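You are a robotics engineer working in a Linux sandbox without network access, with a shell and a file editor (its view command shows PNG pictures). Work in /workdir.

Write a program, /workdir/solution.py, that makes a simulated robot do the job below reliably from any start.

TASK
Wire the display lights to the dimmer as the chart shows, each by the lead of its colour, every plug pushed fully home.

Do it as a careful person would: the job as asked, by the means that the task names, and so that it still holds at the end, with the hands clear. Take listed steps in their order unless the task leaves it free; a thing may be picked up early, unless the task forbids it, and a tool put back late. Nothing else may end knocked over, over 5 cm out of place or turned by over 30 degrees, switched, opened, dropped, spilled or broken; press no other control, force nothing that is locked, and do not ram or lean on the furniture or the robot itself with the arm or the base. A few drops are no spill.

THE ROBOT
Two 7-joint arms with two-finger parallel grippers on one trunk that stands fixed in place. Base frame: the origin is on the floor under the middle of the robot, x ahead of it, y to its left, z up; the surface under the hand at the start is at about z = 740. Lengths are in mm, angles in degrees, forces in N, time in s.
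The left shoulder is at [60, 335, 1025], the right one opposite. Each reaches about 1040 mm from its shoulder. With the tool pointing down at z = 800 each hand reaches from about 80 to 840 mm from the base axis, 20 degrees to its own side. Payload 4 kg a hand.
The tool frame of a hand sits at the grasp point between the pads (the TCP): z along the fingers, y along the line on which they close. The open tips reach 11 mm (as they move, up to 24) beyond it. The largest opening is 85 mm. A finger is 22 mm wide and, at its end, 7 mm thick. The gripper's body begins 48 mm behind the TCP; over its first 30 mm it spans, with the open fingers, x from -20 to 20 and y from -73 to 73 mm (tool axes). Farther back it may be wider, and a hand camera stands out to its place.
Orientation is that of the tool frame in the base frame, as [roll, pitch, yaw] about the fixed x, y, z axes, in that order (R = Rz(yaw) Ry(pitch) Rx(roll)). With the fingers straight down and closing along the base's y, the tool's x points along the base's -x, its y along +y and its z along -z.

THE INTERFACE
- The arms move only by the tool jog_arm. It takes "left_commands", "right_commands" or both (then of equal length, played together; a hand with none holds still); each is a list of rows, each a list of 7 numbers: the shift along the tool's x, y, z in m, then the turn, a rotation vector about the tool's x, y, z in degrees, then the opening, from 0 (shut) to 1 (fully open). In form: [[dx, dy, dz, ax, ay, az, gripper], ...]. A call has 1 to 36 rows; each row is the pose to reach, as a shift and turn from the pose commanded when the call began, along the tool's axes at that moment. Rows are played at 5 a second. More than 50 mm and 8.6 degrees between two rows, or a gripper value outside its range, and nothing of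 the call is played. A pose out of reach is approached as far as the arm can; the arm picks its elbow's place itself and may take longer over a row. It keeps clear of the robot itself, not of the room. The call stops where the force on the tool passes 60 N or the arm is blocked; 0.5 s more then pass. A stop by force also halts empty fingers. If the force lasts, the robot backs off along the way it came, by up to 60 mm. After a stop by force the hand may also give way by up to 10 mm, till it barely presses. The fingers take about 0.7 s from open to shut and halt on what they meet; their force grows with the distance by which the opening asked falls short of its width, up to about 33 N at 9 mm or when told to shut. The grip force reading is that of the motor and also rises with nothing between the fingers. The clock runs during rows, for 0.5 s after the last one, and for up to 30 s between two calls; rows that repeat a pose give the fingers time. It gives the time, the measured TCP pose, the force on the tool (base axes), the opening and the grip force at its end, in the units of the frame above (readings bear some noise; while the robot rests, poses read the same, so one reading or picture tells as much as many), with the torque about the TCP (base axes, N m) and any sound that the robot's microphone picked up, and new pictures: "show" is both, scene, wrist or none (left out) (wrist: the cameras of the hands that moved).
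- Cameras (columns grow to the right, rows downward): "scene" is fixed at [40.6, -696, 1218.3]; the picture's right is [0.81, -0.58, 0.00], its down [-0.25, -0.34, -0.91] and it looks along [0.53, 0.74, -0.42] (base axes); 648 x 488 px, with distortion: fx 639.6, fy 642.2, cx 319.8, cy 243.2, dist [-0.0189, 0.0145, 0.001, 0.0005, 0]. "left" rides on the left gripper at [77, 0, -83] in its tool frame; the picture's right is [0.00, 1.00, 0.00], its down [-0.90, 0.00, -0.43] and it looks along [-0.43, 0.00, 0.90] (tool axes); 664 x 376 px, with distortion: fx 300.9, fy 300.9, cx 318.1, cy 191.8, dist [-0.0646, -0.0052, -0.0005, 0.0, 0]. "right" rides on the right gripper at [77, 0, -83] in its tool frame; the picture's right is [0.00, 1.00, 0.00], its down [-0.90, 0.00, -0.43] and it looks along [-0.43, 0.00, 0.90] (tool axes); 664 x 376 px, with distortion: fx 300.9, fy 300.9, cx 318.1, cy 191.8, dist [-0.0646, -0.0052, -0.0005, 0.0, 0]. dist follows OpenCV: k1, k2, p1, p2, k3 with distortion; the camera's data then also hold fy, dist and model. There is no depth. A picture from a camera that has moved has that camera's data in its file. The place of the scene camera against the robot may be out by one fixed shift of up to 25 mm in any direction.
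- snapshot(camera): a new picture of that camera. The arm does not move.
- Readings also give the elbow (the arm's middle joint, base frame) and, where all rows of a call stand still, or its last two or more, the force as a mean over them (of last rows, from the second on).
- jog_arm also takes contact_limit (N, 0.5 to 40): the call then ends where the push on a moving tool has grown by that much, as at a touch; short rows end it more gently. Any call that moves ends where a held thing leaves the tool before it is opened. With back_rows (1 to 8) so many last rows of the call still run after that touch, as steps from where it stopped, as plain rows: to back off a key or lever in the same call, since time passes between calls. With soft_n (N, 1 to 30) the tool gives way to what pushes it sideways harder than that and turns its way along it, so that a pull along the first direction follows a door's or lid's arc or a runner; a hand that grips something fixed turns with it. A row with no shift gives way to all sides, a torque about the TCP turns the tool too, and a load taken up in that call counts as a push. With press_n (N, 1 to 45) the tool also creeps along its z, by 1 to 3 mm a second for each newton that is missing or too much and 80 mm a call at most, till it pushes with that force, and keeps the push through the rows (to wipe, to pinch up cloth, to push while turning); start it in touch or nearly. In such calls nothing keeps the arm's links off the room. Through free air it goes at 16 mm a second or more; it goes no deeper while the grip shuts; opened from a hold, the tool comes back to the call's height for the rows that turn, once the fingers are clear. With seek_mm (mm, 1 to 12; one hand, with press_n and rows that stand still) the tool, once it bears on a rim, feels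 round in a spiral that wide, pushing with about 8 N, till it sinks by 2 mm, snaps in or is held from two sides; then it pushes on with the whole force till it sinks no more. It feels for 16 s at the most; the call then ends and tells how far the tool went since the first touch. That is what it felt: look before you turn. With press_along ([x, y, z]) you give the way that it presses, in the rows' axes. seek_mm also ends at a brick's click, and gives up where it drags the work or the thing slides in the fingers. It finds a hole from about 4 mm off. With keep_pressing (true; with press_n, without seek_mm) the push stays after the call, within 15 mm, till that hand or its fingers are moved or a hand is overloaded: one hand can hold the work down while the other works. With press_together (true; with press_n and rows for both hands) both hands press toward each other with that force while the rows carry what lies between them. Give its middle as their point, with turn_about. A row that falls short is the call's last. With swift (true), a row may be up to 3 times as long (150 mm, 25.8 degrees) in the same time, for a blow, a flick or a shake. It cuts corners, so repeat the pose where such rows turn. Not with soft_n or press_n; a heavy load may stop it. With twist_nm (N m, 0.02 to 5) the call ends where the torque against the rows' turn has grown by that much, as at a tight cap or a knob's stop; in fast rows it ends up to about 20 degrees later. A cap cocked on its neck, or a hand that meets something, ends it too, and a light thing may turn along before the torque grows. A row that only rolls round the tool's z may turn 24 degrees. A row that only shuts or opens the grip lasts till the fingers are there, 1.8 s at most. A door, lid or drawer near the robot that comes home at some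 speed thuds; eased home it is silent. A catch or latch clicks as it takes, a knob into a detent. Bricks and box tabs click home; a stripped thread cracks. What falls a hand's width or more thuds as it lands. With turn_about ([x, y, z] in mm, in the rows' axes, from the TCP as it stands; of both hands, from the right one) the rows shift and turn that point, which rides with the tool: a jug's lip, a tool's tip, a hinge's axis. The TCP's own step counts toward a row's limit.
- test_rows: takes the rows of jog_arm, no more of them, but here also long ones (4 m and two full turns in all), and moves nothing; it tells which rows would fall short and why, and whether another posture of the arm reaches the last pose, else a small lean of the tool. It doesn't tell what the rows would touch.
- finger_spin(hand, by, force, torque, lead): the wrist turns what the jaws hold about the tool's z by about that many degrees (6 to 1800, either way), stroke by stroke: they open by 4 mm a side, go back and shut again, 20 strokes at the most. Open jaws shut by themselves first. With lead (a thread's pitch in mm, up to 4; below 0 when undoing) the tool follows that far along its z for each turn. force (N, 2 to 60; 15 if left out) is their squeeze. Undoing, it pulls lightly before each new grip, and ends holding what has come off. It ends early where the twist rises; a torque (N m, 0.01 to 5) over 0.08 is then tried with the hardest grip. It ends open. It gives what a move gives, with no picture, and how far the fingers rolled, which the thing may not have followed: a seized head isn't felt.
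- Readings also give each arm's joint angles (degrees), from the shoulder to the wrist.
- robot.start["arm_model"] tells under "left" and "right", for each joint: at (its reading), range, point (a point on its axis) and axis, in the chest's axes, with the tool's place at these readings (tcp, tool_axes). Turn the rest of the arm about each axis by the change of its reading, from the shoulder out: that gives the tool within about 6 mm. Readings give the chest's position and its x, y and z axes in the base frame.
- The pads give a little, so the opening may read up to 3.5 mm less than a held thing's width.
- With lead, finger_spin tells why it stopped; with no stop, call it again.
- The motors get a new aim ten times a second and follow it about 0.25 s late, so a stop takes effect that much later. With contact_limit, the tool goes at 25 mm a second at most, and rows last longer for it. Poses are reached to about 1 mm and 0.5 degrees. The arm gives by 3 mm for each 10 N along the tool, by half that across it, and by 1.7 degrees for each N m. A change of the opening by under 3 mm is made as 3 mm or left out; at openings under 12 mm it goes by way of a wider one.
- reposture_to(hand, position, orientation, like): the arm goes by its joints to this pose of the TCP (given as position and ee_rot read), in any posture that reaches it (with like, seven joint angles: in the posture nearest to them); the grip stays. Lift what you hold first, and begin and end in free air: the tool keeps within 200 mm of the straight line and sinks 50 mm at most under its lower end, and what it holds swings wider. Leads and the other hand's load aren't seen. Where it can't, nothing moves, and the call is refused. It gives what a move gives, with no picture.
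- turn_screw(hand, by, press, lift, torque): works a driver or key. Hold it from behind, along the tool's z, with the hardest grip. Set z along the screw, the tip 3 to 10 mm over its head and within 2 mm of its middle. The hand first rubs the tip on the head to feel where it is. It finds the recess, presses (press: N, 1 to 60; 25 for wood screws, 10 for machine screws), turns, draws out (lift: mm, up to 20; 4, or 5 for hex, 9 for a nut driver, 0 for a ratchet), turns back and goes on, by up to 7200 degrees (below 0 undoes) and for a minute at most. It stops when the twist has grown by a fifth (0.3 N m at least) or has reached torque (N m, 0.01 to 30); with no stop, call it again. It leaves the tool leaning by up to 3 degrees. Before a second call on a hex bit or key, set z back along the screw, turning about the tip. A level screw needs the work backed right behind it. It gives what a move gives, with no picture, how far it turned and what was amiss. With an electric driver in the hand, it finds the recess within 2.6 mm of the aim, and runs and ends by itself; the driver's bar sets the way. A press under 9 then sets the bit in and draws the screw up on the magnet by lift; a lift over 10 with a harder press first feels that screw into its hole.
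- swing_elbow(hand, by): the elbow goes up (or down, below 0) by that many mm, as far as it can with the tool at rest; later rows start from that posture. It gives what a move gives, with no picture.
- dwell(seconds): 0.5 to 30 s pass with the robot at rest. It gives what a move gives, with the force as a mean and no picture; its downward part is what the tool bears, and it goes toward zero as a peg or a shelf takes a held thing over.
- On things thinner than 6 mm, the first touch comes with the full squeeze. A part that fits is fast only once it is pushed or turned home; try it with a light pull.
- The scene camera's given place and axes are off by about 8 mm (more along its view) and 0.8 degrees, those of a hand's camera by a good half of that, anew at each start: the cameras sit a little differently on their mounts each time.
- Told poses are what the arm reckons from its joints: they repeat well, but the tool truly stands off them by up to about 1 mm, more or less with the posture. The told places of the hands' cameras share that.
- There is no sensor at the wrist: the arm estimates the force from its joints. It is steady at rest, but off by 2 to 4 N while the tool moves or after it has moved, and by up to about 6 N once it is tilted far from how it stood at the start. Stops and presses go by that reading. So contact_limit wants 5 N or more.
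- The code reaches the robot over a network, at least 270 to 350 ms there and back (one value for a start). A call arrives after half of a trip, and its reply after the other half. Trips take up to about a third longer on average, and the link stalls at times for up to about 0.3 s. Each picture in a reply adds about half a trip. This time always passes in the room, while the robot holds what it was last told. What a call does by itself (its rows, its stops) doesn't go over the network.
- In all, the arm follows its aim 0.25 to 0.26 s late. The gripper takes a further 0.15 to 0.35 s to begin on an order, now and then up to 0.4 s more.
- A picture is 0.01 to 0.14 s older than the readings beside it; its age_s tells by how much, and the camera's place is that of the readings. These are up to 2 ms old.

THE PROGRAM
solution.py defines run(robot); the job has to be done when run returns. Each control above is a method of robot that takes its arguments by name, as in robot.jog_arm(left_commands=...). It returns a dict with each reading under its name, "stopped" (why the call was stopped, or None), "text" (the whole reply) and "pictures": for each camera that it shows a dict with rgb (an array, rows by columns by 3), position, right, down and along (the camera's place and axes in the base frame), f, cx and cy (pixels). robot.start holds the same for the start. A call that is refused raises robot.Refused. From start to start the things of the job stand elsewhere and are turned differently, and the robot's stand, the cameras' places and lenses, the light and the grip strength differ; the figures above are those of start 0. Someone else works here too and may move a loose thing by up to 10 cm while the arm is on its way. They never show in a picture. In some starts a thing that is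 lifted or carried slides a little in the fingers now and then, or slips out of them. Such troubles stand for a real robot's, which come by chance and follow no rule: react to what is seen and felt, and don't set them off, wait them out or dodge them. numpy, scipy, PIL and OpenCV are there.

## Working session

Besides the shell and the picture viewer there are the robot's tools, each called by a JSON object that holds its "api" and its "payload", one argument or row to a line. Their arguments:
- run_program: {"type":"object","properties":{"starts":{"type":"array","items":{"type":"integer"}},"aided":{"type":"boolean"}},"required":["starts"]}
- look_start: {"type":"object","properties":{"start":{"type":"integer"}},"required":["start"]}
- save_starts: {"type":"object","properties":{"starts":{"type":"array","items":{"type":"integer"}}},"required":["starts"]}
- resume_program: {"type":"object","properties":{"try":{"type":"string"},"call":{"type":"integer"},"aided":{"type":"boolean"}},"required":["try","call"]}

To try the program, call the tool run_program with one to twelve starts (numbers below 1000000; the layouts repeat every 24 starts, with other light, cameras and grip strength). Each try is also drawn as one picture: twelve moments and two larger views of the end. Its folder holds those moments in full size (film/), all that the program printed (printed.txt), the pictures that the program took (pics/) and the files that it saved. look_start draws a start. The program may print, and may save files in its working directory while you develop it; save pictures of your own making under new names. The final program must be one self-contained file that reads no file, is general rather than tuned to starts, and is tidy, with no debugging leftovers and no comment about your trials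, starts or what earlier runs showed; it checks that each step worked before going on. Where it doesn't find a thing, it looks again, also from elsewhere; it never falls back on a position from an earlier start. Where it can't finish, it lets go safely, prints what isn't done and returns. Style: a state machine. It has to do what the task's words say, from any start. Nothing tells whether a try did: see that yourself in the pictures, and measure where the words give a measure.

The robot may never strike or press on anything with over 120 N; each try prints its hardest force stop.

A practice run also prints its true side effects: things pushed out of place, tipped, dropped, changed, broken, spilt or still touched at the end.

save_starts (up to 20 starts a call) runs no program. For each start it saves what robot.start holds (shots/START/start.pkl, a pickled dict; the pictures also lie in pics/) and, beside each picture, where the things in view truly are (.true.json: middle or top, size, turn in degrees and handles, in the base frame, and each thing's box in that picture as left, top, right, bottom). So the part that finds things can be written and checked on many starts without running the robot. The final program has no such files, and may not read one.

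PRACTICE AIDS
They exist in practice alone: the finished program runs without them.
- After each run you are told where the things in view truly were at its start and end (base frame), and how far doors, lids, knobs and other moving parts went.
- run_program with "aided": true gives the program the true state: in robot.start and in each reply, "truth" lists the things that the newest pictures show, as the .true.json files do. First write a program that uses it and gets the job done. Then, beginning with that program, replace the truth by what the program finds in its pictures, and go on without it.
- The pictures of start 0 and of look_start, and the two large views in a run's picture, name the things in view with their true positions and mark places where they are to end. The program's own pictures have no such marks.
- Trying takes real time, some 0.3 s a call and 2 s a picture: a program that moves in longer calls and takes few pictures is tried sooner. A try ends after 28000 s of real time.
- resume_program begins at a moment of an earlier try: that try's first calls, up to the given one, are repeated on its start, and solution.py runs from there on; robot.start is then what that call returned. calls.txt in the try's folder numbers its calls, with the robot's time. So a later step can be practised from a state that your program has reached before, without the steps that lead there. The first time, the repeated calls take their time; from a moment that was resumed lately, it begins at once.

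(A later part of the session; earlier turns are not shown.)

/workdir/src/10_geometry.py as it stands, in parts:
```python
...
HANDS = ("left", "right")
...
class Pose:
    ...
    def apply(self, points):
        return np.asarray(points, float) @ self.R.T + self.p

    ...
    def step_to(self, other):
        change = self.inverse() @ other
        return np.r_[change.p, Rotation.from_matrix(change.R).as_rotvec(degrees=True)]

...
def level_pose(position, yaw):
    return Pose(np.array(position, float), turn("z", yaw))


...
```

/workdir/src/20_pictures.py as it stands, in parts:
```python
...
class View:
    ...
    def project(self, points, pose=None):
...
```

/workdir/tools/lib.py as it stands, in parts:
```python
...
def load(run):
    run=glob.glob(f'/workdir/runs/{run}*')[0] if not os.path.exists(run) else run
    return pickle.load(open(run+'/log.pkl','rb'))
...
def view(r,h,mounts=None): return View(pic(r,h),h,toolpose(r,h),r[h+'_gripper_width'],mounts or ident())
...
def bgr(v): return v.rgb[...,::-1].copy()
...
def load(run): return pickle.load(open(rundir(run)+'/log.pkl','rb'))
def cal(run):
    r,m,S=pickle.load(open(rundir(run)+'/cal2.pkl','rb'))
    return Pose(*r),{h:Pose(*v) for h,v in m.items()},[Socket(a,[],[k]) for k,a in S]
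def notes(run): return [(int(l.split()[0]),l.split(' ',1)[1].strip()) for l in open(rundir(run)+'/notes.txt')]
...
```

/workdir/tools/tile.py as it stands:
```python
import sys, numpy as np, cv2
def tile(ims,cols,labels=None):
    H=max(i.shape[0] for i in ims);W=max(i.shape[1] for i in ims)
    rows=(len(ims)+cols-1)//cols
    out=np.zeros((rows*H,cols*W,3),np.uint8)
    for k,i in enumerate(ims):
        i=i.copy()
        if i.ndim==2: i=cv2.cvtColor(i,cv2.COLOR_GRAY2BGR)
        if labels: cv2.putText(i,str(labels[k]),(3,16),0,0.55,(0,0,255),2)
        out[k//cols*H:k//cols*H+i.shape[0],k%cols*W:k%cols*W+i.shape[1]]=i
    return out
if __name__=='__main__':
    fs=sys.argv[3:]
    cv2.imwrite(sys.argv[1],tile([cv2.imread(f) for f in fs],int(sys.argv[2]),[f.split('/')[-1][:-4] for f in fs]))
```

View /workdir/view/a.png

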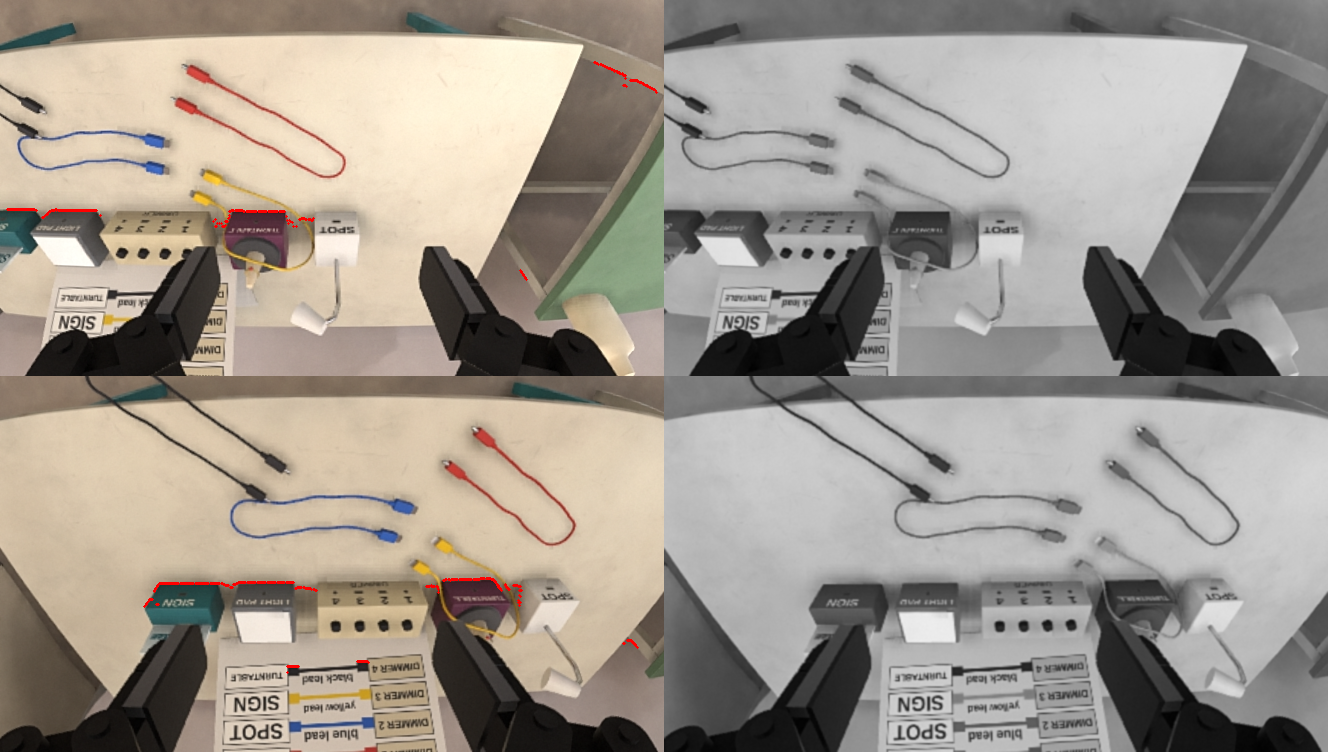

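```bash
cd /workdir && python tools/brief.py 021_start50 021_start67 021_start68 2>&1 | cut -c1-330
```

```text
== 021_start50
62 l red 373,177,-73 s-4 I60 >s16 p0 t0 C h-0.6 | l red 373,181,-70 s-4 C60 >s-4 p0 t0 I h-0.2 w12.0 P gap0.9 SNAP
94 l yel 525,219,18 s-9 L20 I-320 >s-9 p0 t120 I h-0.3 w16.0 lay [420 130] 13
113 l yel 423,130,10 s-37 C-320 | r yel 419,133,-171 s-4 I-320 | r yel 423,134,13 s37 A C-320 >s4 p0 t18 L h0.6 w15.6 lay [359 30] 13
135 l blu 395,38,84 arc54 L320 >arc44 p0 t0 L h1.7 w3.2 lay [439 -50] 105
149 l blu 430,-52,86 s44 C320 | l blu 427,-88,84 arc36 L320 >arc36 p0 t0 L h-0.0 w3.2 lay [ 399 -190 ] 84
165 r yel 317,-145,117 s-4 I-320 | r yel 316,-144,130 s-4 I-320 >s-4 p0 t0 I h0.2 w16.0 P gap7.9 off[-7.9 0.  1.9] P gap0.3 SNAP
216 RESEAT >s-4 p0 t0 P h-0.1 w12.0 P gap-0.9 off[ 0.9 -0.5 0.5] P gap-2.4 off[ 2.4 -0.4 -0.1]
 INSP black True -2.5
267 RESEAT >s-4 p0 t107 P h-0.4 w16.0 P gap-1.7 off[ 1.7 -0.3 0.7] P gap-3.1 off[ 3.1 -0.6 0.3]
276 RESEAT >s-4 p0 t196 P h-0.6 w16.0 P gap-1.3 off[ 1.3 -0.6 0.7] P gap-2.9 off[ 2.9 -0.9 0. ]
286 l red 396,93,88 s-4 I-180 | l red 380,95,-5 s-4 I-180 | l red 400,80,27 s-4 I-180 >s-4 p0 t54 I h-0.1 w2.4 GIVEUP
438 RESEAT >s-4 p0 t1 P h-0.3 w12.0 P gap-0.9 off[ 0.9 -0.4 0.6] P gap-3.1 off[ 3.1 -0.3 0.4]
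475 RESEAT >s-4 p0 t0 P h-0.5 w12.0 P gap-1.0 off[ 1. -0.5 0.1] P gap-2.0 off[ 2. -0.4 0.2]
== 021_start67
23 r blu 619,-124,116 s-4 R L20 >s-4 p0 t0 L h0.0 w16.8 lay [ 519 -121 ] 112
38 r blu 520,-123,121 s-4 I20 >s-4 p0 t0 I h-0.2 w16.1 P gap4.9 off[-4.9 0.1 -0.7] P gap3.3 off[-3.3 0.1 0.7] P gap5.2 off[-5.2 0.1 -2.3] P gap3.8 off[-3.8 0.5 -2.2] S gap4.7 off[-4.7 0.5 -1.1] lay [539 19] 100
67 l blu 626,-71,37 s-9 L10 I20 >s-4 p0 t0 I h0.1 w16.1 P gap9.1 off[-9.1 -2.5 -4.4] P gap3.7 off[-3.7 -2.3 -4.8] P gap-3.3 off[ 3.3 -5.8 -8. ] S gap-0.8 off[ 0.8 -5.7 -2.3] lay [539 79] 75
95 r blu 545,87,75 s-4 I20 >s-4 p0 t0 I h-0.6 w16.1 P gap2.5 off[-2.5 1.6 -4.1] P gap-3.8 off[ 3.8 2.8 -9.1] P gap-7.1 off[7.1 0.6 0.2] P gap-7.6 off[ 7.6 1.4 -1.1] S gap-5.4 off[ 5.4 -3.5 4.8] lay [ 539 -301 ] -75
124 r blu 539,-298,-85 s-4 I20 >s-4 p0 t0 I h-0.4 w16.1 P gap3.0 off[-3.  0.5 -1.6] P gap-4.5 off[ 4.5 1.5 -7.5] P gap-7.7 off[ 7.7 0.6 -0.6] P gap-8.3 off[ 8.3 1.2 -1.1] S gap-6.2 off[ 6.2 -1.7 6. ] lay [539 119] 75
153 l blu 541,115,74 s-9 I20 >s-4 p0 t0 I h0.2 w16.1 P gap4.7 off[-4.7 -3.6 -1.9] P gap2.2 off[-2.2 -5.8 -5.7] P gap-0.4 off[ 0.4 -2.8 -3.2] P gap-8.1 off[ 8.1 -5.1 -8.2] S gap-5.0 off[ 5. -5.1 -3.1] lay [ 539 -261 ] -75
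182 r blu 543,-254,-80 s-4 I20 >s-4 p0 t0 I h-0.0 w16.1 P gap3.3 off[-3.3 1. -3.2] P gap-3.4 off[ 3.4  1.4 -10.5] P gap-7.1 off[ 7.1 0.1 -0.4] P gap-7.5 off[ 7.5 0.8 -1. ] S gap-5.0 off[ 5. -5.1 -3.8] lay [539 159] 75
212 r blu 543,151,72 s-4 I20 >s-4 p0 t0 I h0.3 w16.1 P gap6.4 off[-6.4 0.3 -0.4] P gap-3.9 off[ 3.9  0.4 -11.4] P gap-7.3 off[7.3 0.2 0.5] P gap-7.6 off[ 7.6 0.7 -0. ] S gap-5.2 off[ 5.2 -2.  5.2] lay [ 539 -221 ] -75
241 r blu 542,-218,-63 s-4 I20 >s-4 p0 t0 I h0.4 w16.1 P gap5.3 off[-5.3 0.1 -0.7] P gap-4.2 off[ 4.2 1.1 -9.9] P gap-7.1 off[ 7.1 0.4 -1. ] P gap-7.9 off[ 7.9 1.1 -0.6] S gap-6.0 off[ 6. -2.6 5.7] lay [ 539 -341 ] -75
270 r blu 537,-330,-75 s-4 I20 >s-4 p0 t0 I h-0.0 w16.1 P gap4.2 off[-4.2 1.6 -1. ] P gap-4.0 off[ 4.  0.8 -8.5] P gap-7.1 off[ 7.1 0.4 -0.2] P gap-7.7 off[ 7.7 0.9 -0.7] S gap-6.1 off[ 6.1 -4.9 -3.3] lay [539 59] 75
325 r yel 497,-48,-85 s-4 I-20 >s10 p1 t116 L h-0.2 w16.1 lay [539 -21] -83
365 l blu 528,21,101 s-4 I320 >s4 p0 t11 L h-0.2 w16.1 lay [479 -1] 101
== 021_start68
23 l yel 545,-58,-89 s-4 I-20 >s-4 p0 t0 I h-0.2 w16.0 P gap9.9 off[-9.9 -2.1 -0.7] P gap10.2 off[-10.2 -2.3 -1. ] S gap-3.4 SNAP
43 l blu 574,-219,84 s-4 R L20 >s-4 p0 t0 L h0.3 w17.3 lay [ 490 -261 ] 82
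70 l blu 520,-155,26 s-4 I320 | l blu 481,-172,27 arc48 L320 >arc38 p0 t4 L h2.8 w0.0 GIVEUP
82 l blu 516,-131,16 s-4 I320 >s-4 p0 t83 I h0.3 w15.6 lay [ 470 -201 ] 16
137 r bla 390,-273,122 s10 L-60 >s10 p0 t0 L h6.0 GIVEUP
147 r bla 383,-299,124 s-9 I-60 >s-9 p0 t29 I h-0.3 w12.0 P gap3.4 off[-3.4 0.3 0.9] P gap-0.9 SNAP
 INSP black True 2.4
201 RESEAT >s-4 p0 t106 P h0.2 w12.0 P gap0.0 off[-0.  0.3 0.8] P gap-2.8 off[2.8 0.4 0.6]
 INSP blue True 0.6 INSP black True 0.6
221 RESEAT >s-4 p19 t175 P h-0.4 w16.0 P gap-1.3 off[1.3 0.6 0.5] P gap-3.0 off[3. 0.6 0.1]
 INSP black True 0.6
```

```bash
cd /workdir && python - <<'EOF'
exec(open('/workdir/tools/lib.py').read())
run='021_start67'
L=load(run); N=notes(run)
for k,t in N:
    if t.startswith(('row','chart')): print(k,t[:250])
row,m,S=cal(run); print({h:level_pose(np.zeros(3),0).step_to(m[h]).round(1) for h in m})
def th(r): 
    T=r.get('truth'); T=T['things'] if isinstance(T,dict) else T
    return [(t['centre'],t['yaw']+90,t['tilt'],t['foot_top_z']) for t in T or [] if t['name']=='blue plug']
for k,t in N:
    if k<325 and t.startswith(('seen','STATE align','STATE realign')) :
        if t.startswith('STATE realign') and 'last' in globals() and last=='re': continue
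        last='re' if t.startswith('STATE realign') else ''
        print(k,t[:52],th(L[k]))
EOF
```

```text
21 row [659.   0. 740.] 0.03 [('f', 219.6, 4), ('r', 79.8, 7), ('r', -40.2, 7), ('f', -80.4, 7), ('f', -120.5, 7), ('r', -160.5, 5), ('r', -280.4, 4), ('f', -420.7, 2)]
22 chart 0.86 {'red': [60, -180], 'blue': [20, 320], 'yellow': [-20, -320], 'black': [-60, 180]}
{'left': array([ 2.7, -1.3, -6.8, -0.5,  0.1,  0.2]), 'right': array([-5.5, -2.9,  1.2, -0.7, -0.4, -0.4])}
26 seen 7 [([619.1, -123.0, 746.0], 112.1, 0.91)] [([571.0, -143.0, 746.0], 113.0, 90, [740.0, 752.0]), ([619.0, -123.0, 746.0], 113.0, 90, [740.0, 752.0])]
40 seen 7 [([519.7, -122.3, 746.0], 120.9, 0.91)] [([571.0, -142.0, 746.0], 110.0, 90, [740.0, 752.0]), ([519.0, -122.0, 746.0], 121.0, 90, [740.0, 752.0])]
45 STATE align [([580.0, -118.0, 746.0], 49.0, 90, [740.0, 752.0]), ([553.0, -81.0, 823.0], 1.0, 99, [813.0, 833.0])]
49 STATE realign [([602.0, -90.0, 746.0], 46.0, 90, [740.0, 752.0]), ([640.0, -81.0, 768.0], 2.0, 95, [760.0, 776.0])]
69 seen 7 [([625.1, -71.9, 746.0], 33.0, 0.9)] [([627.0, -71.0, 746.0], 33.0, 90, [740.0, 752.0]), ([539.0, 17.0, 746.0], 95.0, 90, [740.0, 752.0])]
74 STATE align [([562.0, -81.0, 824.0], 0.0, 106, [812.0, 836.0]), ([536.0, -11.0, 748.0], 61.0, 82, [739.0, 757.0])]
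77 STATE realign [([638.0, -83.0, 765.0], -1.0, 112, [751.0, 780.0]), ([525.0, -3.0, 748.0], 81.0, 80, [739.0, 758.0])]
97 seen 7 [([544.0, 82.9, 746.0], 72.1, 0.97)] [([543.0, 81.0, 750.0], 71.0, 108, [737.0, 763.0]), ([516.0, 25.0, 750.0], 124.0, 74, [738.0, 761.0])]
102 STATE align [([552.0, -81.0, 828.0], 0.0, 108, [815.0, 841.0]), ([501.0, 53.0, 756.0], 113.0, 57, [735.0, 776.0])]
106 STATE realign [([642.0, -78.0, 766.0], 0.0, 132, [746.0, 785.0]), ([501.0, 53.0, 756.0], 113.0, 57, [735.0, 776.0])]
126 seen 7 [([537.7, -300.9, 746.0], -87.9, 0.98)] [([538.0, -299.0, 750.0], -88.0, 108, [737.0, 763.0]), ([507.0, 64.0, 746.0], 82.0, 90, [740.0, 752.0])]
131 STATE align [([551.0, -81.0, 828.0], -1.0, 109, [815.0, 841.0]), ([507.0, 64.0, 746.0], 82.0, 90, [740.0, 752.0])]
135 STATE realign [([643.0, -79.0, 768.0], 0.0, 134, [748.0, 789.0]), ([507.0, 64.0, 746.0], 83.0, 89, [740.0, 752.0])]
155 seen 7 [([541.1, 112.5, 746.0], 69.6, 0.92)] [([541.0, 111.0, 749.0], 70.0, 104, [738.0, 760.0]), ([505.0, 74.0, 747.0], 96.0, 84, [739.0, 756.0])]
160 STATE align [([554.0, -81.0, 828.0], 0.0, 103, [817.0, 839.0]), ([487.0, 78.0, 752.0], 114.0, 77, [738.0, 766.0])]
164 STATE realign [([637.0, -86.0, 768.0], 0.0, 107, [755.0, 780.0]), ([487.0, 78.0, 752.0], 114.0, 77, [738.0, 766.0])]
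184 seen 7 [([542.0, -257.1, 746.0], -83.5, 0.98)] [([542.0, -256.0, 749.0], -83.0, 105, [738.0, 761.0]), ([501.0, 74.0, 748.0], 91.0, 87, [739.0, 756.0])]
189 STATE align [([551.0, -80.0, 828.0], 0.0, 105, [816.0, 840.0]), ([501.0, 74.0, 748.0], 91.0, 87, [739.0, 756.0])]
193 STATE realign [([641.0, -79.0, 765.0], 0.0, 129, [745.0, 784.0]), ([501.0, 74.0, 748.0], 91.0, 87, [739.0, 756.0])]
214 seen 7 [([543.7, 153.1, 746.0], 72.1, 0.95)] [([543.0, 152.0, 749.0], 72.0, 102, [738.0, 759.0]), ([499.0, 83.0, 748.0], 106.0, 83, [739.0, 756.0])]
219 STATE align [([552.0, -81.0, 828.0], 1.0, 102, [817.0, 838.0]), ([478.0, 108.0, 755.0], 105.0, 61, [736.0, 774.0])]
223 STATE realign [([642.0, -80.0, 762.0], 0.0, 131, [742.0, 782.0]), ([485.0, 102.0, 748.0], 92.0, 86, [739.0, 757.0])]
243 seen 7 [([541.9, -221.9, 746.0], -67.0, 0.98)] [([541.0, -220.0, 750.0], -68.0, 108, [737.0, 763.0]), ([485.0, 101.0, 748.0], 90.0, 87, [739.0, 757.0])]
248 STATE align [([552.0, -80.0, 829.0], 0.0, 108, [816.0, 842.0]), ([485.0, 101.0, 748.0], 91.0, 84, [739.0, 758.0])]
252 STATE realign [([643.0, -79.0, 766.0], 0.0, 134, [745.0, 786.0]), ([486.0, 100.0, 748.0], 94.0, 87, [739.0, 757.0])]
272 seen 7 [([536.5, -333.2, 746.0], -77.4, 0.98)] [([536.0, -331.0, 750.0], -78.0, 107, [737.0, 762.0]), ([498.0, 76.0, 746.0], 84.0, 90, [740.0, 752.0])]
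277 STATE align [([551.0, -80.0, 828.0], -1.0, 107, [815.0, 841.0]), ([498.0, 76.0, 746.0], 84.0, 90, [740.0, 752.0])]
281 STATE realign [([642.0, -80.0, 767.0], 0.0, 132, [747.0, 787.0]), ([501.0, 80.0, 746.0], 75.0, 90, [740.0, 752.0])]
301 seen 7 [([464.7, -197.9, 746.0], 61.8, 0.93)] [([540.0, 56.0, 747.0], 72.0, 95, [739.0, 755.0]), ([502.0, 86.0, 746.0], 68.0, 90, [740.0, 752.0])]
306 STATE align [([540.0, 56.0, 747.0], 72.0, 95, [739.0, 755.0]), ([502.0, 86.0, 746.0], 68.0, 90, [740.0, 752.0])]
314 seen 7 [([539.8, 56.7, 746.0], 73.0, 0.93)] [([540.0, 56.0, 747.0], 72.0, 95, [739.0, 755.0]), ([502.0, 86.0, 746.0], 68.0, 90, [740.0, 752.0])]
319 STATE align [([553.0, -80.0, 826.0], 1.0, 95, [818.0, 834.0]), ([500.0, 85.0, 746.0], 67.0, 89, [740.0, 753.0])]
```

```bash
cd /workdir && cat tools/t_zoom.py | head -30; cat > /tmp/v2.py <<'EOF'
exec(open('/workdir/tools/lib.py').read())
L=load('021_start67')
ims=[];lab=[]
for k in (40,69,97,126,184,243):
    r=L[k]; h=[c for c in r['pictures'] if c in HANDS][0]
    ims.append(bgr(view(r,h))); lab.append(k)
cv2.imwrite('view/a.png',tile(ims,2,lab))
EOF
python /tmp/v2.py
```

```text
from lib import *
ims=[]
for arg in sys.argv[1:]:
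    run,ks=arg.split(':'); L=load(run); N=notes(run); row,m,S=cal(run)
    for k in eval(ks+','):
        kk=min(i for i,t in N if i>k and t.startswith('seen'))
        h=[t for i,t in N if i<kk and t.startswith('move')][-1].split(); col=h[2]; h=h[1]
        v=view(L[kk],h,m); tp=toolpose(L[kk],h)
        T=min([t for t in L[kk]['truth'] if t['name']==col+' plug'],key=lambda t:np.linalg.norm(np.array(t['centre'])[:2]-tp.p[:2]))
        c=v.project(np.array(T['centre']))
        im=cv2.resize(cv2.getRectSubPix(bgr(v),(80,90),tuple(map(float,c))),None,fx=3,fy=3,interpolation=cv2.INTER_CUBIC)
        cv2.putText(im,'%s %d %s'%(run[-2:],kk,T['foot_top_z']),(2,14),0,0.45,(0,0,0),1,cv2.LINE_AA); ims.append(im)
cv2.imwrite('view/b.png',tile(ims,6))
```

View /workdir/view/a.png

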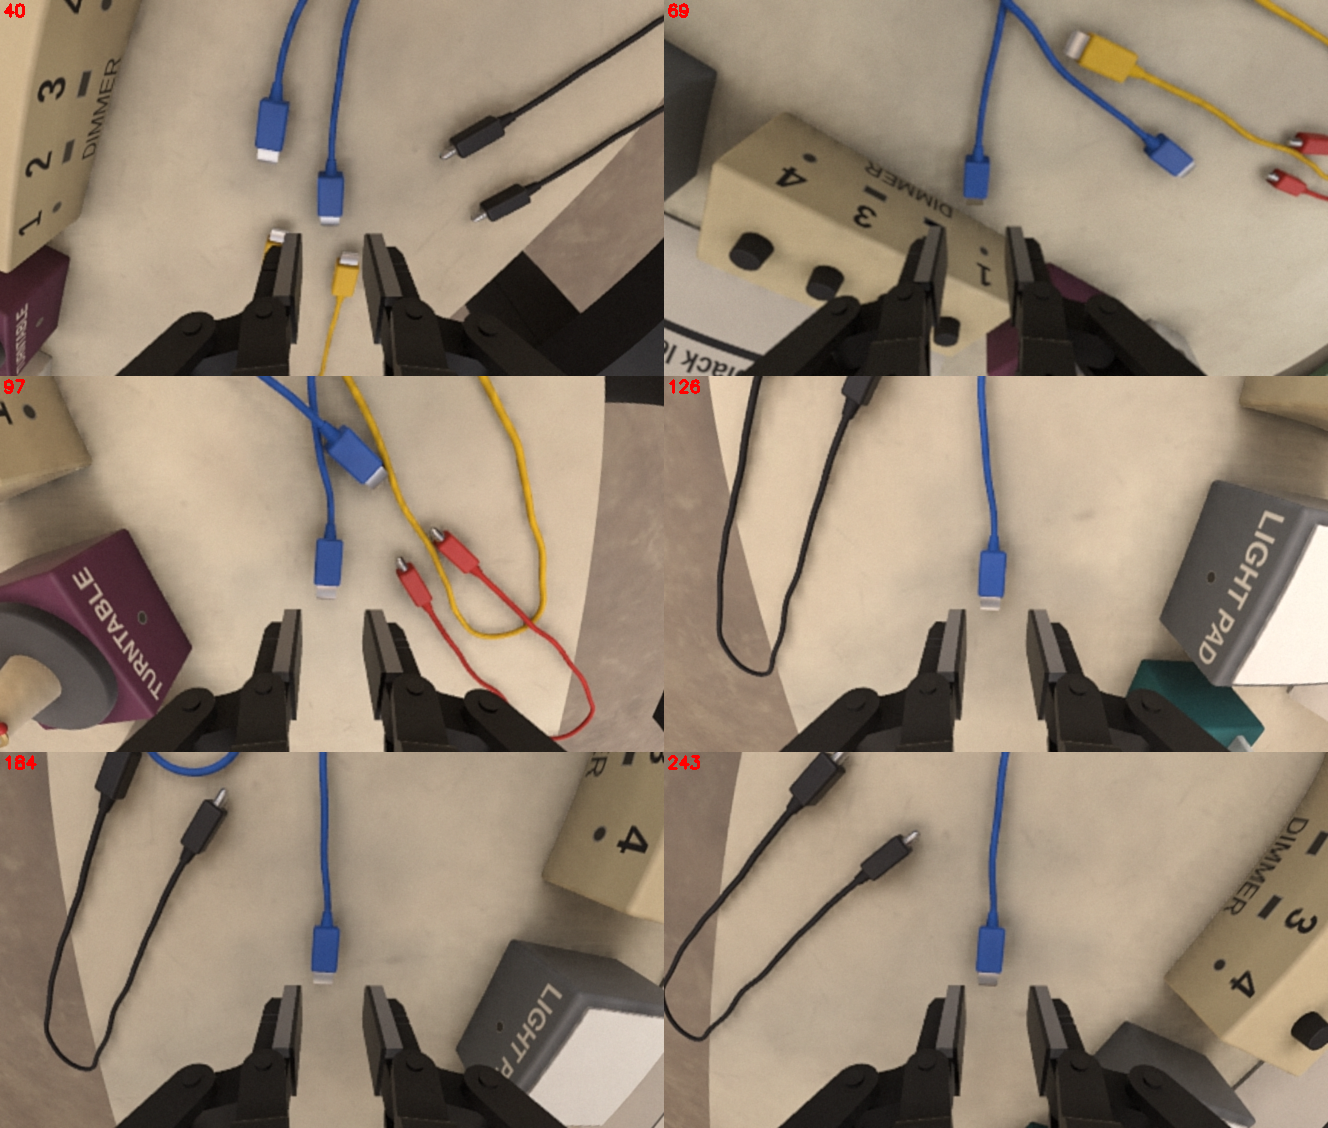

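```bash
cd /workdir && cat tools/t_surv.py; grep -n "plugs" runs/021_start50/notes.txt | cut -c1-200 | head -24
```

```text
# top-down mosaics of the surveys: t_surv.py RUN [first [last]]
from lib import *
run=sys.argv[1]; L=load(run); N=notes(run); row,m,S=cal(run)
ks=[k for k,t in N if t.startswith('plugs')]
a=int(sys.argv[2]) if len(sys.argv)>2 else 0; b=int(sys.argv[3]) if len(sys.argv)>3 else 9999
ks=[k for k in ks if a<=k<=b][:15]
mid=np.mean([s.along for s in S]); ims=[]
for k in ks:
    pts=grid(row,np.arange(40,-340,-1.6),mid+np.arange(430,-430,-1.6),4.0)
    vs=[view(L[k],h,m) for h in HANDS]
    I=[v.sample(bgr(v),pts) for v in vs]; W=[v.sample(v.unhidden(3),pts) for v in vs]
    left=(row.local(pts)[...,1]>mid)
    use=np.where(left,(W[0]>0.5)|(W[1]<0.5),(W[0]>0.5)&(W[1]<0.5))
    im=np.where(use[...,None],I[0],I[1]).copy()
    mv=[t for kk,t in N if kk==k and t.startswith('move')]
    cv2.putText(im,'%d %s'%(k,' '.join(mv[0].split()[1:3]+mv[0].split()[-2:]) if mv else ''),(4,232),0,0.5,(0,255,0),1,cv2.LINE_AA)
    ims.append(im)
cv2.imwrite('view/a.png',tile(ims,3))
9:23 plugs red 324,161,-69 0.82 red 374,177,-72 0.81 blu 417,69,95 0.84 blu 468,74,96 0.83! yel 531,223,-100 0.83 yel 479,231,-100 0.82 bla 397,-81,107 0.86 bla 348,-97,106 0.86
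26:36 plugs red 324,161,-69 0.83 red 375,177,-71 0.82 blu 416,74,76 0.84 yel 530,223,-100 0.86 yel 479,230,-100 0.83 bla 349,-99,106 0.87 bla 397,-79,107 0.84
43:49 plugs red 322,164,-69 0.76 red 372,180,-70 0.74 blu 415,71,75 0.68 yel 537,209,-2 0.84 bla 348,-98,106 0.88 bla 397,-79,107 0.85
60:62 plugs red 324,158,-70 0.76 red 373,176,-73 0.75 blu 416,74,76 0.67 yel 537,210,-1 0.84 bla 345,-94,86 0.86
83:80 plugs red 322,158,-56 0.85 blu 416,75,77 0.83 yel 523,218,18 0.84 bla 345,-94,87 0.86
100:94 plugs red 322,158,-55 0.82 blu 416,74,79 0.80 yel 524,218,18 0.83
117:113 plugs blu 402,80,85 0.77 yel 422,130,9 0.80
139:135 plugs red 400,83,94 0.63 yel 428,114,28 0.89
155:149 plugs red 364,62,-14 0.60 blu 429,-51,86 0.76 yel 416,107,95 0.82
174:165 plugs blu 375,-195,131 0.64 yel 317,-145,117 0.90
197:184 plugs blu 376,-198,130 0.86
215:204 plugs 
238:227 plugs 
251:241 plugs 
264:255 plugs 
297:286 plugs red 396,93,87 0.61
316:300 plugs 
329:314 plugs 
342:328 plugs 
355:342 plugs 
368:356 plugs 
381:370 plugs 
394:384 plugs 
407:398 plugs 
```

```bash
cd /workdir && python tools/t_surv.py 021_start50 60 300
```

```text
(no output)
```

View /workdir/view/a.png

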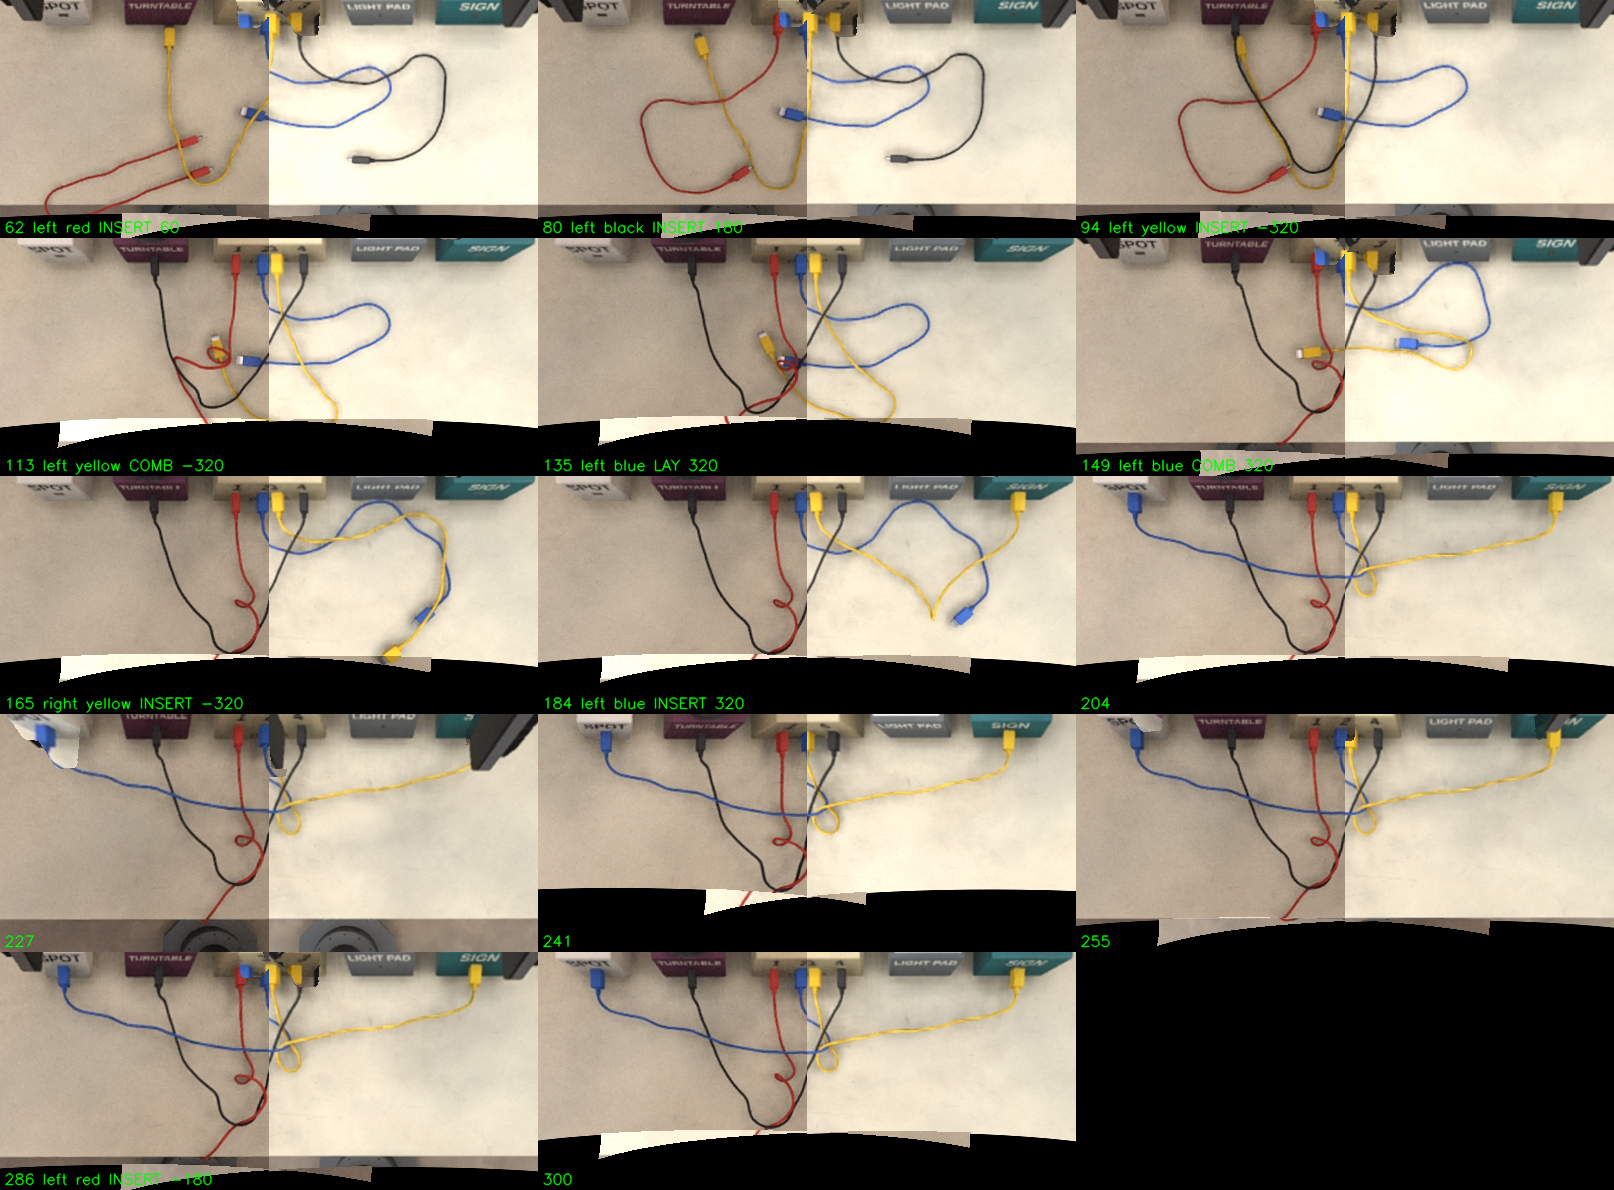

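```bash
cd /workdir && python tools/t_surv.py 021_start68 20 300; grep -n "inspect " runs/021_start68/notes.txt | tr '\n' ';' | cut -c1-900; ls runs/021_start68 runs/021_start68/film
```

```text
211:191 inspect blue True -0.4;212:192 inspect black True -0.7;213:193 inspect red True -0.9;214:194 inspect blue True -0.2;215:197 inspect yellow True -1.0;216:198 inspect red True -1.0;217:199 inspect black True 2.4;218:200 inspect yellow True -0.7;231:211 inspect blue True -0.4;232:212 inspect black True -0.8;233:213 inspect red True -0.6;234:214 inspect blue True 0.6;235:217 inspect yellow True -1.1;236:218 inspect red True -1.4;237:219 inspect black True 0.6;238:220 inspect yellow True -0.3;251:231 inspect blue True -0.5;252:232 inspect black True -0.9;253:233 inspect red True -1.0;254:234 inspect blue True -0.7;255:237 inspect yellow True -0.8;256:238 inspect red True -1.1;257:239 inspect black True 0.6;258:240 inspect yellow True -0.6;
runs/021_start68:
cal2.pkl
calls.txt
film
film.png
log.pkl
notes.txt
pics
printed.txt
solution.py

runs/021_start68/film:
00_0s.png
01_55s.png
02_80s.png
03_111s.png
04_151s.png
05_190s.png
06_244s.png
07_305s.png
08_430s.png
09_534s.png
10_682s.png
11_817s.png
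```

View /workdir/view/a.png

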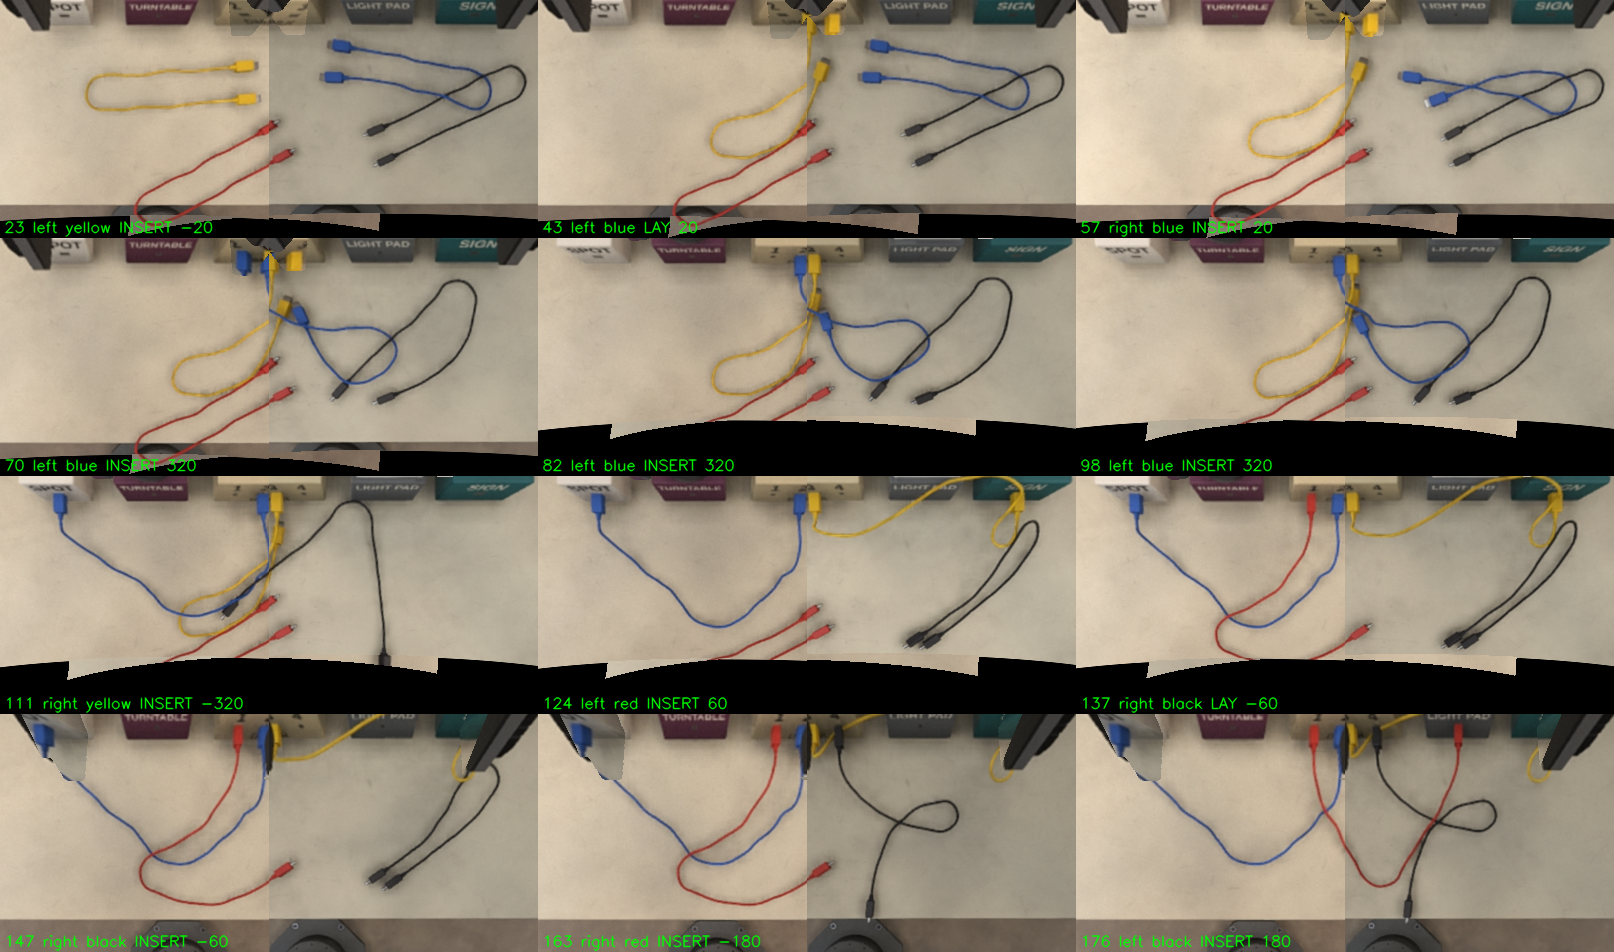

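```bash
cd /workdir && cat > /tmp/v3.py <<'EOF'
exec(open('/workdir/tools/lib.py').read())
L=load('021_start68'); row,m,S=cal('021_start68')
ims=[];lab=[]
for k in (199,203,239,240):
    r=L[k]; hs=[c for c in r['pictures'] if c in HANDS]
    if not hs: print(k,'none'); continue
    v=view(r,hs[0],m); c=v.project(row.apply([-20,S[5].along,30]))
    ims.append(cv2.resize(cv2.getRectSubPix(bgr(v),(220,150),tuple(map(float,c))),None,fx=3,fy=3,interpolation=cv2.INTER_CUBIC)); lab.append(k)
cv2.imwrite('view/a.png',tile(ims,2,lab))
for k in range(150,243):
    T=L[k].get('truth') or []
    x=[t['centre'] for t in T if t['name']=='black plug' and abs(t['centre'][1]+160)<4 and t['centre'][0]>570]
    if x and (k==150 or x!=globals().get('o')): print(k,x)
    o=x or globals().get('o')
EOF
python /tmp/v3.py
```

```text
203 none
156 [[580.0, -160.0, 769.0]]
157 [[581.0, -160.0, 770.0]]
158 [[593.0, -160.0, 770.0]]
159 [[596.0, -160.0, 770.0]]
160 [[593.0, -160.0, 768.0]]
161 [[593.0, -160.0, 769.0]]
171 [[593.0, -160.0, 770.0]]
184 [[592.0, -160.0, 770.0]]
206 [[594.0, -160.0, 771.0]]
```

View /workdir/view/a.png

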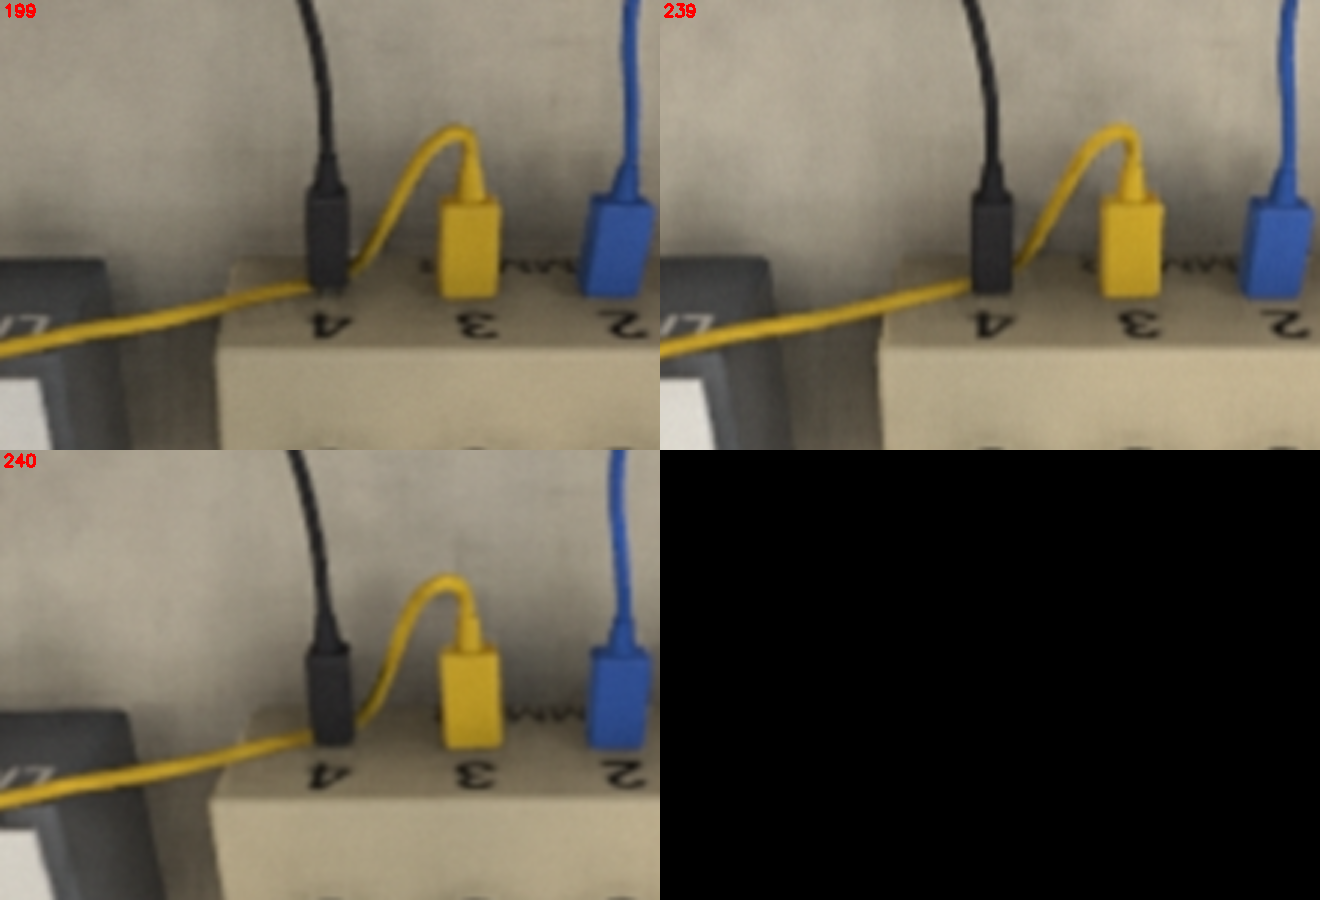

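```bash
cd /workdir && python tools/brief.py 021_start70 021_start54 021_start57 021_start52 2>&1 | cut -c1-300
```

```text
== 021_start70
23 l blu 575,-167,74 s-9 R L20 >s-4 p0 t0 L h-0.6 w17.2 lay [ 469 -192 ] 69
50 l yel 582,33,-121 s4 L-15 R L-20 >s4 p0 t0 L h0.3 w16.8 lay [490  8] -122
79 r yel 523,-40,-84 s-4 I-321 >s-9 p0 t15 I h4.4 GIVEUP
91 l yel 523,-7,-87 arc36 L-321 >arc36 p0 t0 L h-0.0 w3.2 lay [469 -32] -37
107 r yel 526,-40,-75 s-4 I-321 >s-4 p0 t40 I h0.9 w16.0 P gap5.7 off[-5.7 -0.2 -0.9] P gap-6.1 off[ 6.1 -1.2 -1.9] P gap-7.1 off[ 7.1 0.7 -0.5] P gap-8.1 off[ 8.1 -0.8 -0.6] S gap-7.1 off[7.1 0. 6.1] lay [ 489 -412 ] -75
166 l blu 545,-78,-6 arc54 L321 >arc54 p0 t0 L h-1.1 w2.9 lay [450  8] -27
196 r yel 531,-370,-90 s-4 I-321 | r yel 527,-363,102 s-4 I-321 >s-4 p0 t0 L h2.4 w16.0 lay [ 489 -332 ] -89
214 r yel 516,-308,-137 s-4 O I-321 >s-4 p0 t1 I h-0.2 w16.0 P gap7.5 off[-7.5 0.3 0.5] P gap6.4 off[-6.4 -0.1 -1.1] P gap-8.0 off[ 8.  0.2 -9. ] S gap-6.0 off[ 6. -3.  5.3] lay [ 449 -412 ] -75
252 r yel 484,-407,-75 s-4 I-321 >s-4 p0 t0 I h0.1 w12.0 | r yel 484,-404,-74 s-4 I-321 >s16 p0 t0 L h-0.1 w12.0 lay [ 429 -112 ] -76
273 r yel 541,-98,122 s4 L-321 | r yel 557,-132,86 arc36 L15 L-321 >arc56 p0 t0 L h2.9 w2.3 lay [489 -92] 11
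291 r yel 485,-48,96 s-4 I-321 >s-4 p0 t0 I h0.2 w12.0 | r yel 487,-44,90 s-4 I-321 | l yel 491,-47,86 s16 L-15 H-321 >s16 p0 t0 H h-0.7 w12.0 TAKEN 16.4 P gap7.0 off[-7. -0.3 -2.1] P gap5.2 off[-5.2 -0.2 -3.9] P gap-5.0 off[ 5.  -0.8 -11.2] S gap-2.8 off[ 2.8 -3.3 3.8] lay [ 409 -412 ] -100
 INSP blue True 0.4 INSP yellow True 0.6
394 RESEAT >s-4 p24 t168 P h0.2 w16.0 P gap-2.0 off[2. 1.6 0.7] P gap-7.0 off[ 7.  1.6 -0.7]
404 RESEAT >s-4 p12 t234 P h-0.1 w16.0 P gap-1.1 off[1.1 1.1 0.8] P gap-6.9 off[ 6.9 1.3 -0.7]
== 021_start54
23 l yel 666,90,-106 s-4 R L-20 >s-4 p0 t0 L h-0.5 w16.8 lay [590 150] -104
37 l yel 587,145,-124 s-4 I-20 >s-4 p0 t0 I h0.3 w15.8 P gap6.2 off[-6.2 -0.1 1.2] P gap-0.8 SNAP
51 r blu 647,-88,105 s-4 L10 I20 >s-4 p0 t0 I h0.4 w15.8 P gap9.0 off[-9.  4.6 -1. ] P gap9.4 off[-9.4 0.5 0.3] S gap5.8 off[-5.8 -1.1 0.7] lay [570 50] 100
104 l red 617,179,-43 s-4 L20 I-180 >s-18 p3 t113 L h0.1 w13.2 lay [530 70] 127
132 l yel 664,54,-166 s4 L20 A R L-320 | l yel 669,54,172 s10 L20 A L-320 >arc36 p0 t0 L h2.0 w3.3 lay [550 170] -20
149 r yel 661,49,22 s-9 L10 I-320 | r yel 622,74,-32 arc54 L-320 >arc54 p4 t52 L h0.3 w2.3 lay [550 170] -24 TANGLED [2.6, -1.5, -0.7]
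184 l red 631,190,-19 s4 L-180 >s4 p0 t21 L h3.1 w11.9 lay [590 250] -20
 INSP blue True 0.7
252 RESEAT >s-4 p0 t84 P h0.2 w15.8 P gap0.2 off[-0.2 0.  0.2] P gap-2.9 off[ 2.9 -0.4 -0.5]
264 RESEAT >s-4 p0 t0 P h-0.3 w11.9 P gap-1.2 off[1.2 0. 0.5] P gap-1.3 off[ 1.3 0.1 -1.5]
== 021_start57
37 l yel 616,100,-97 s-4 L10 I-20 >s-4 p0 t0 I h-0.3 w16.0 P gap5.7 off[-5.7 -0.4 -2.1] P gap1.5 off[-1.5 0.1 -3.7] P gap3.0 off[-3. -3.4 -2.9] P gap-4.0 off[ 4. -5.5 -7.6] S gap-2.0 off[ 2. -5.4 -3.6] lay [529 -11] -100
92 l yel 551,47,-74 s-37 C-20 >s-37 p0 t0 C h0.3 | l yel 551,46,-73 s-4 C-20 | r yel 541,39,-81 s-4 I-20 >s-4 p0 t0 I h0.2 w16.0 P gap-0.3 SNAP
142 r yel 620,-118,-55 s-4 I-320 >s-4 p0 t91 I h-0.0 w16.0 P gap4.5 off[-4.5 0.3 0.5] P gap-3.7 off[ 3.7 0.5 -8.9] P gap-8.3 off[8.3 0.3 0. ] P gap-9.0 off[9. 0. 0.6] S gap-6.4 off[ 6.4 -7.8 2. ] lay [ 589 -411 ] -75
 INSP blue True 0.5
209 RESEAT >s-4 p9 t148 P h-0.5 w16.0 P gap-0.7 off[0.7 0.4 0.3] P gap-2.2 off[ 2.2 0.6 -1.2]
218 RESEAT >s-4 p6 t165 P h-0.7 w16.0 P gap-0.6 off[ 0.6 0.1 -0.3] P gap-5.3 off[ 5.3 0.5 -1. ]
== 021_start52
23 l blu 626,-45,97 s-4 L-15 R L20 >s4 p0 t3 L h-0.1 w17.1 lay [539 -71] 96
50 l yel 622,37,-72 s-4 R L-20 >s-4 p0 t0 L h0.4 w16.8 lay [520 69] -70
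77 r yel 578,11,-28 s-4 I-320 >s-4 p0 t0 I h-0.4 w12.0 | r yel 577,7,-29 s-4 I-320 >s16 p0 t0 L h-0.4 w12.0 lay [540 109] -26
97 l yel 546,108,13 s16 L-320 >s16 p0 t0 L h0.1 w12.0 lay [520 149] 17
139 r blu 496,-1,120 arc54 L320 >arc44 p0 t3 L h2.0 w3.3 lay [479 -51] 124
172 l yel 557,197,96 s-37 C-320 | r yel 557,197,96 s-9 L10 I-320 >s-9 p0 t39 I h0.3 w15.9 P gap-4.3 SNAP
```

```bash
cd /workdir && python tools/t_surv.py 021_start70 20 330
```

```text
(no output)
```

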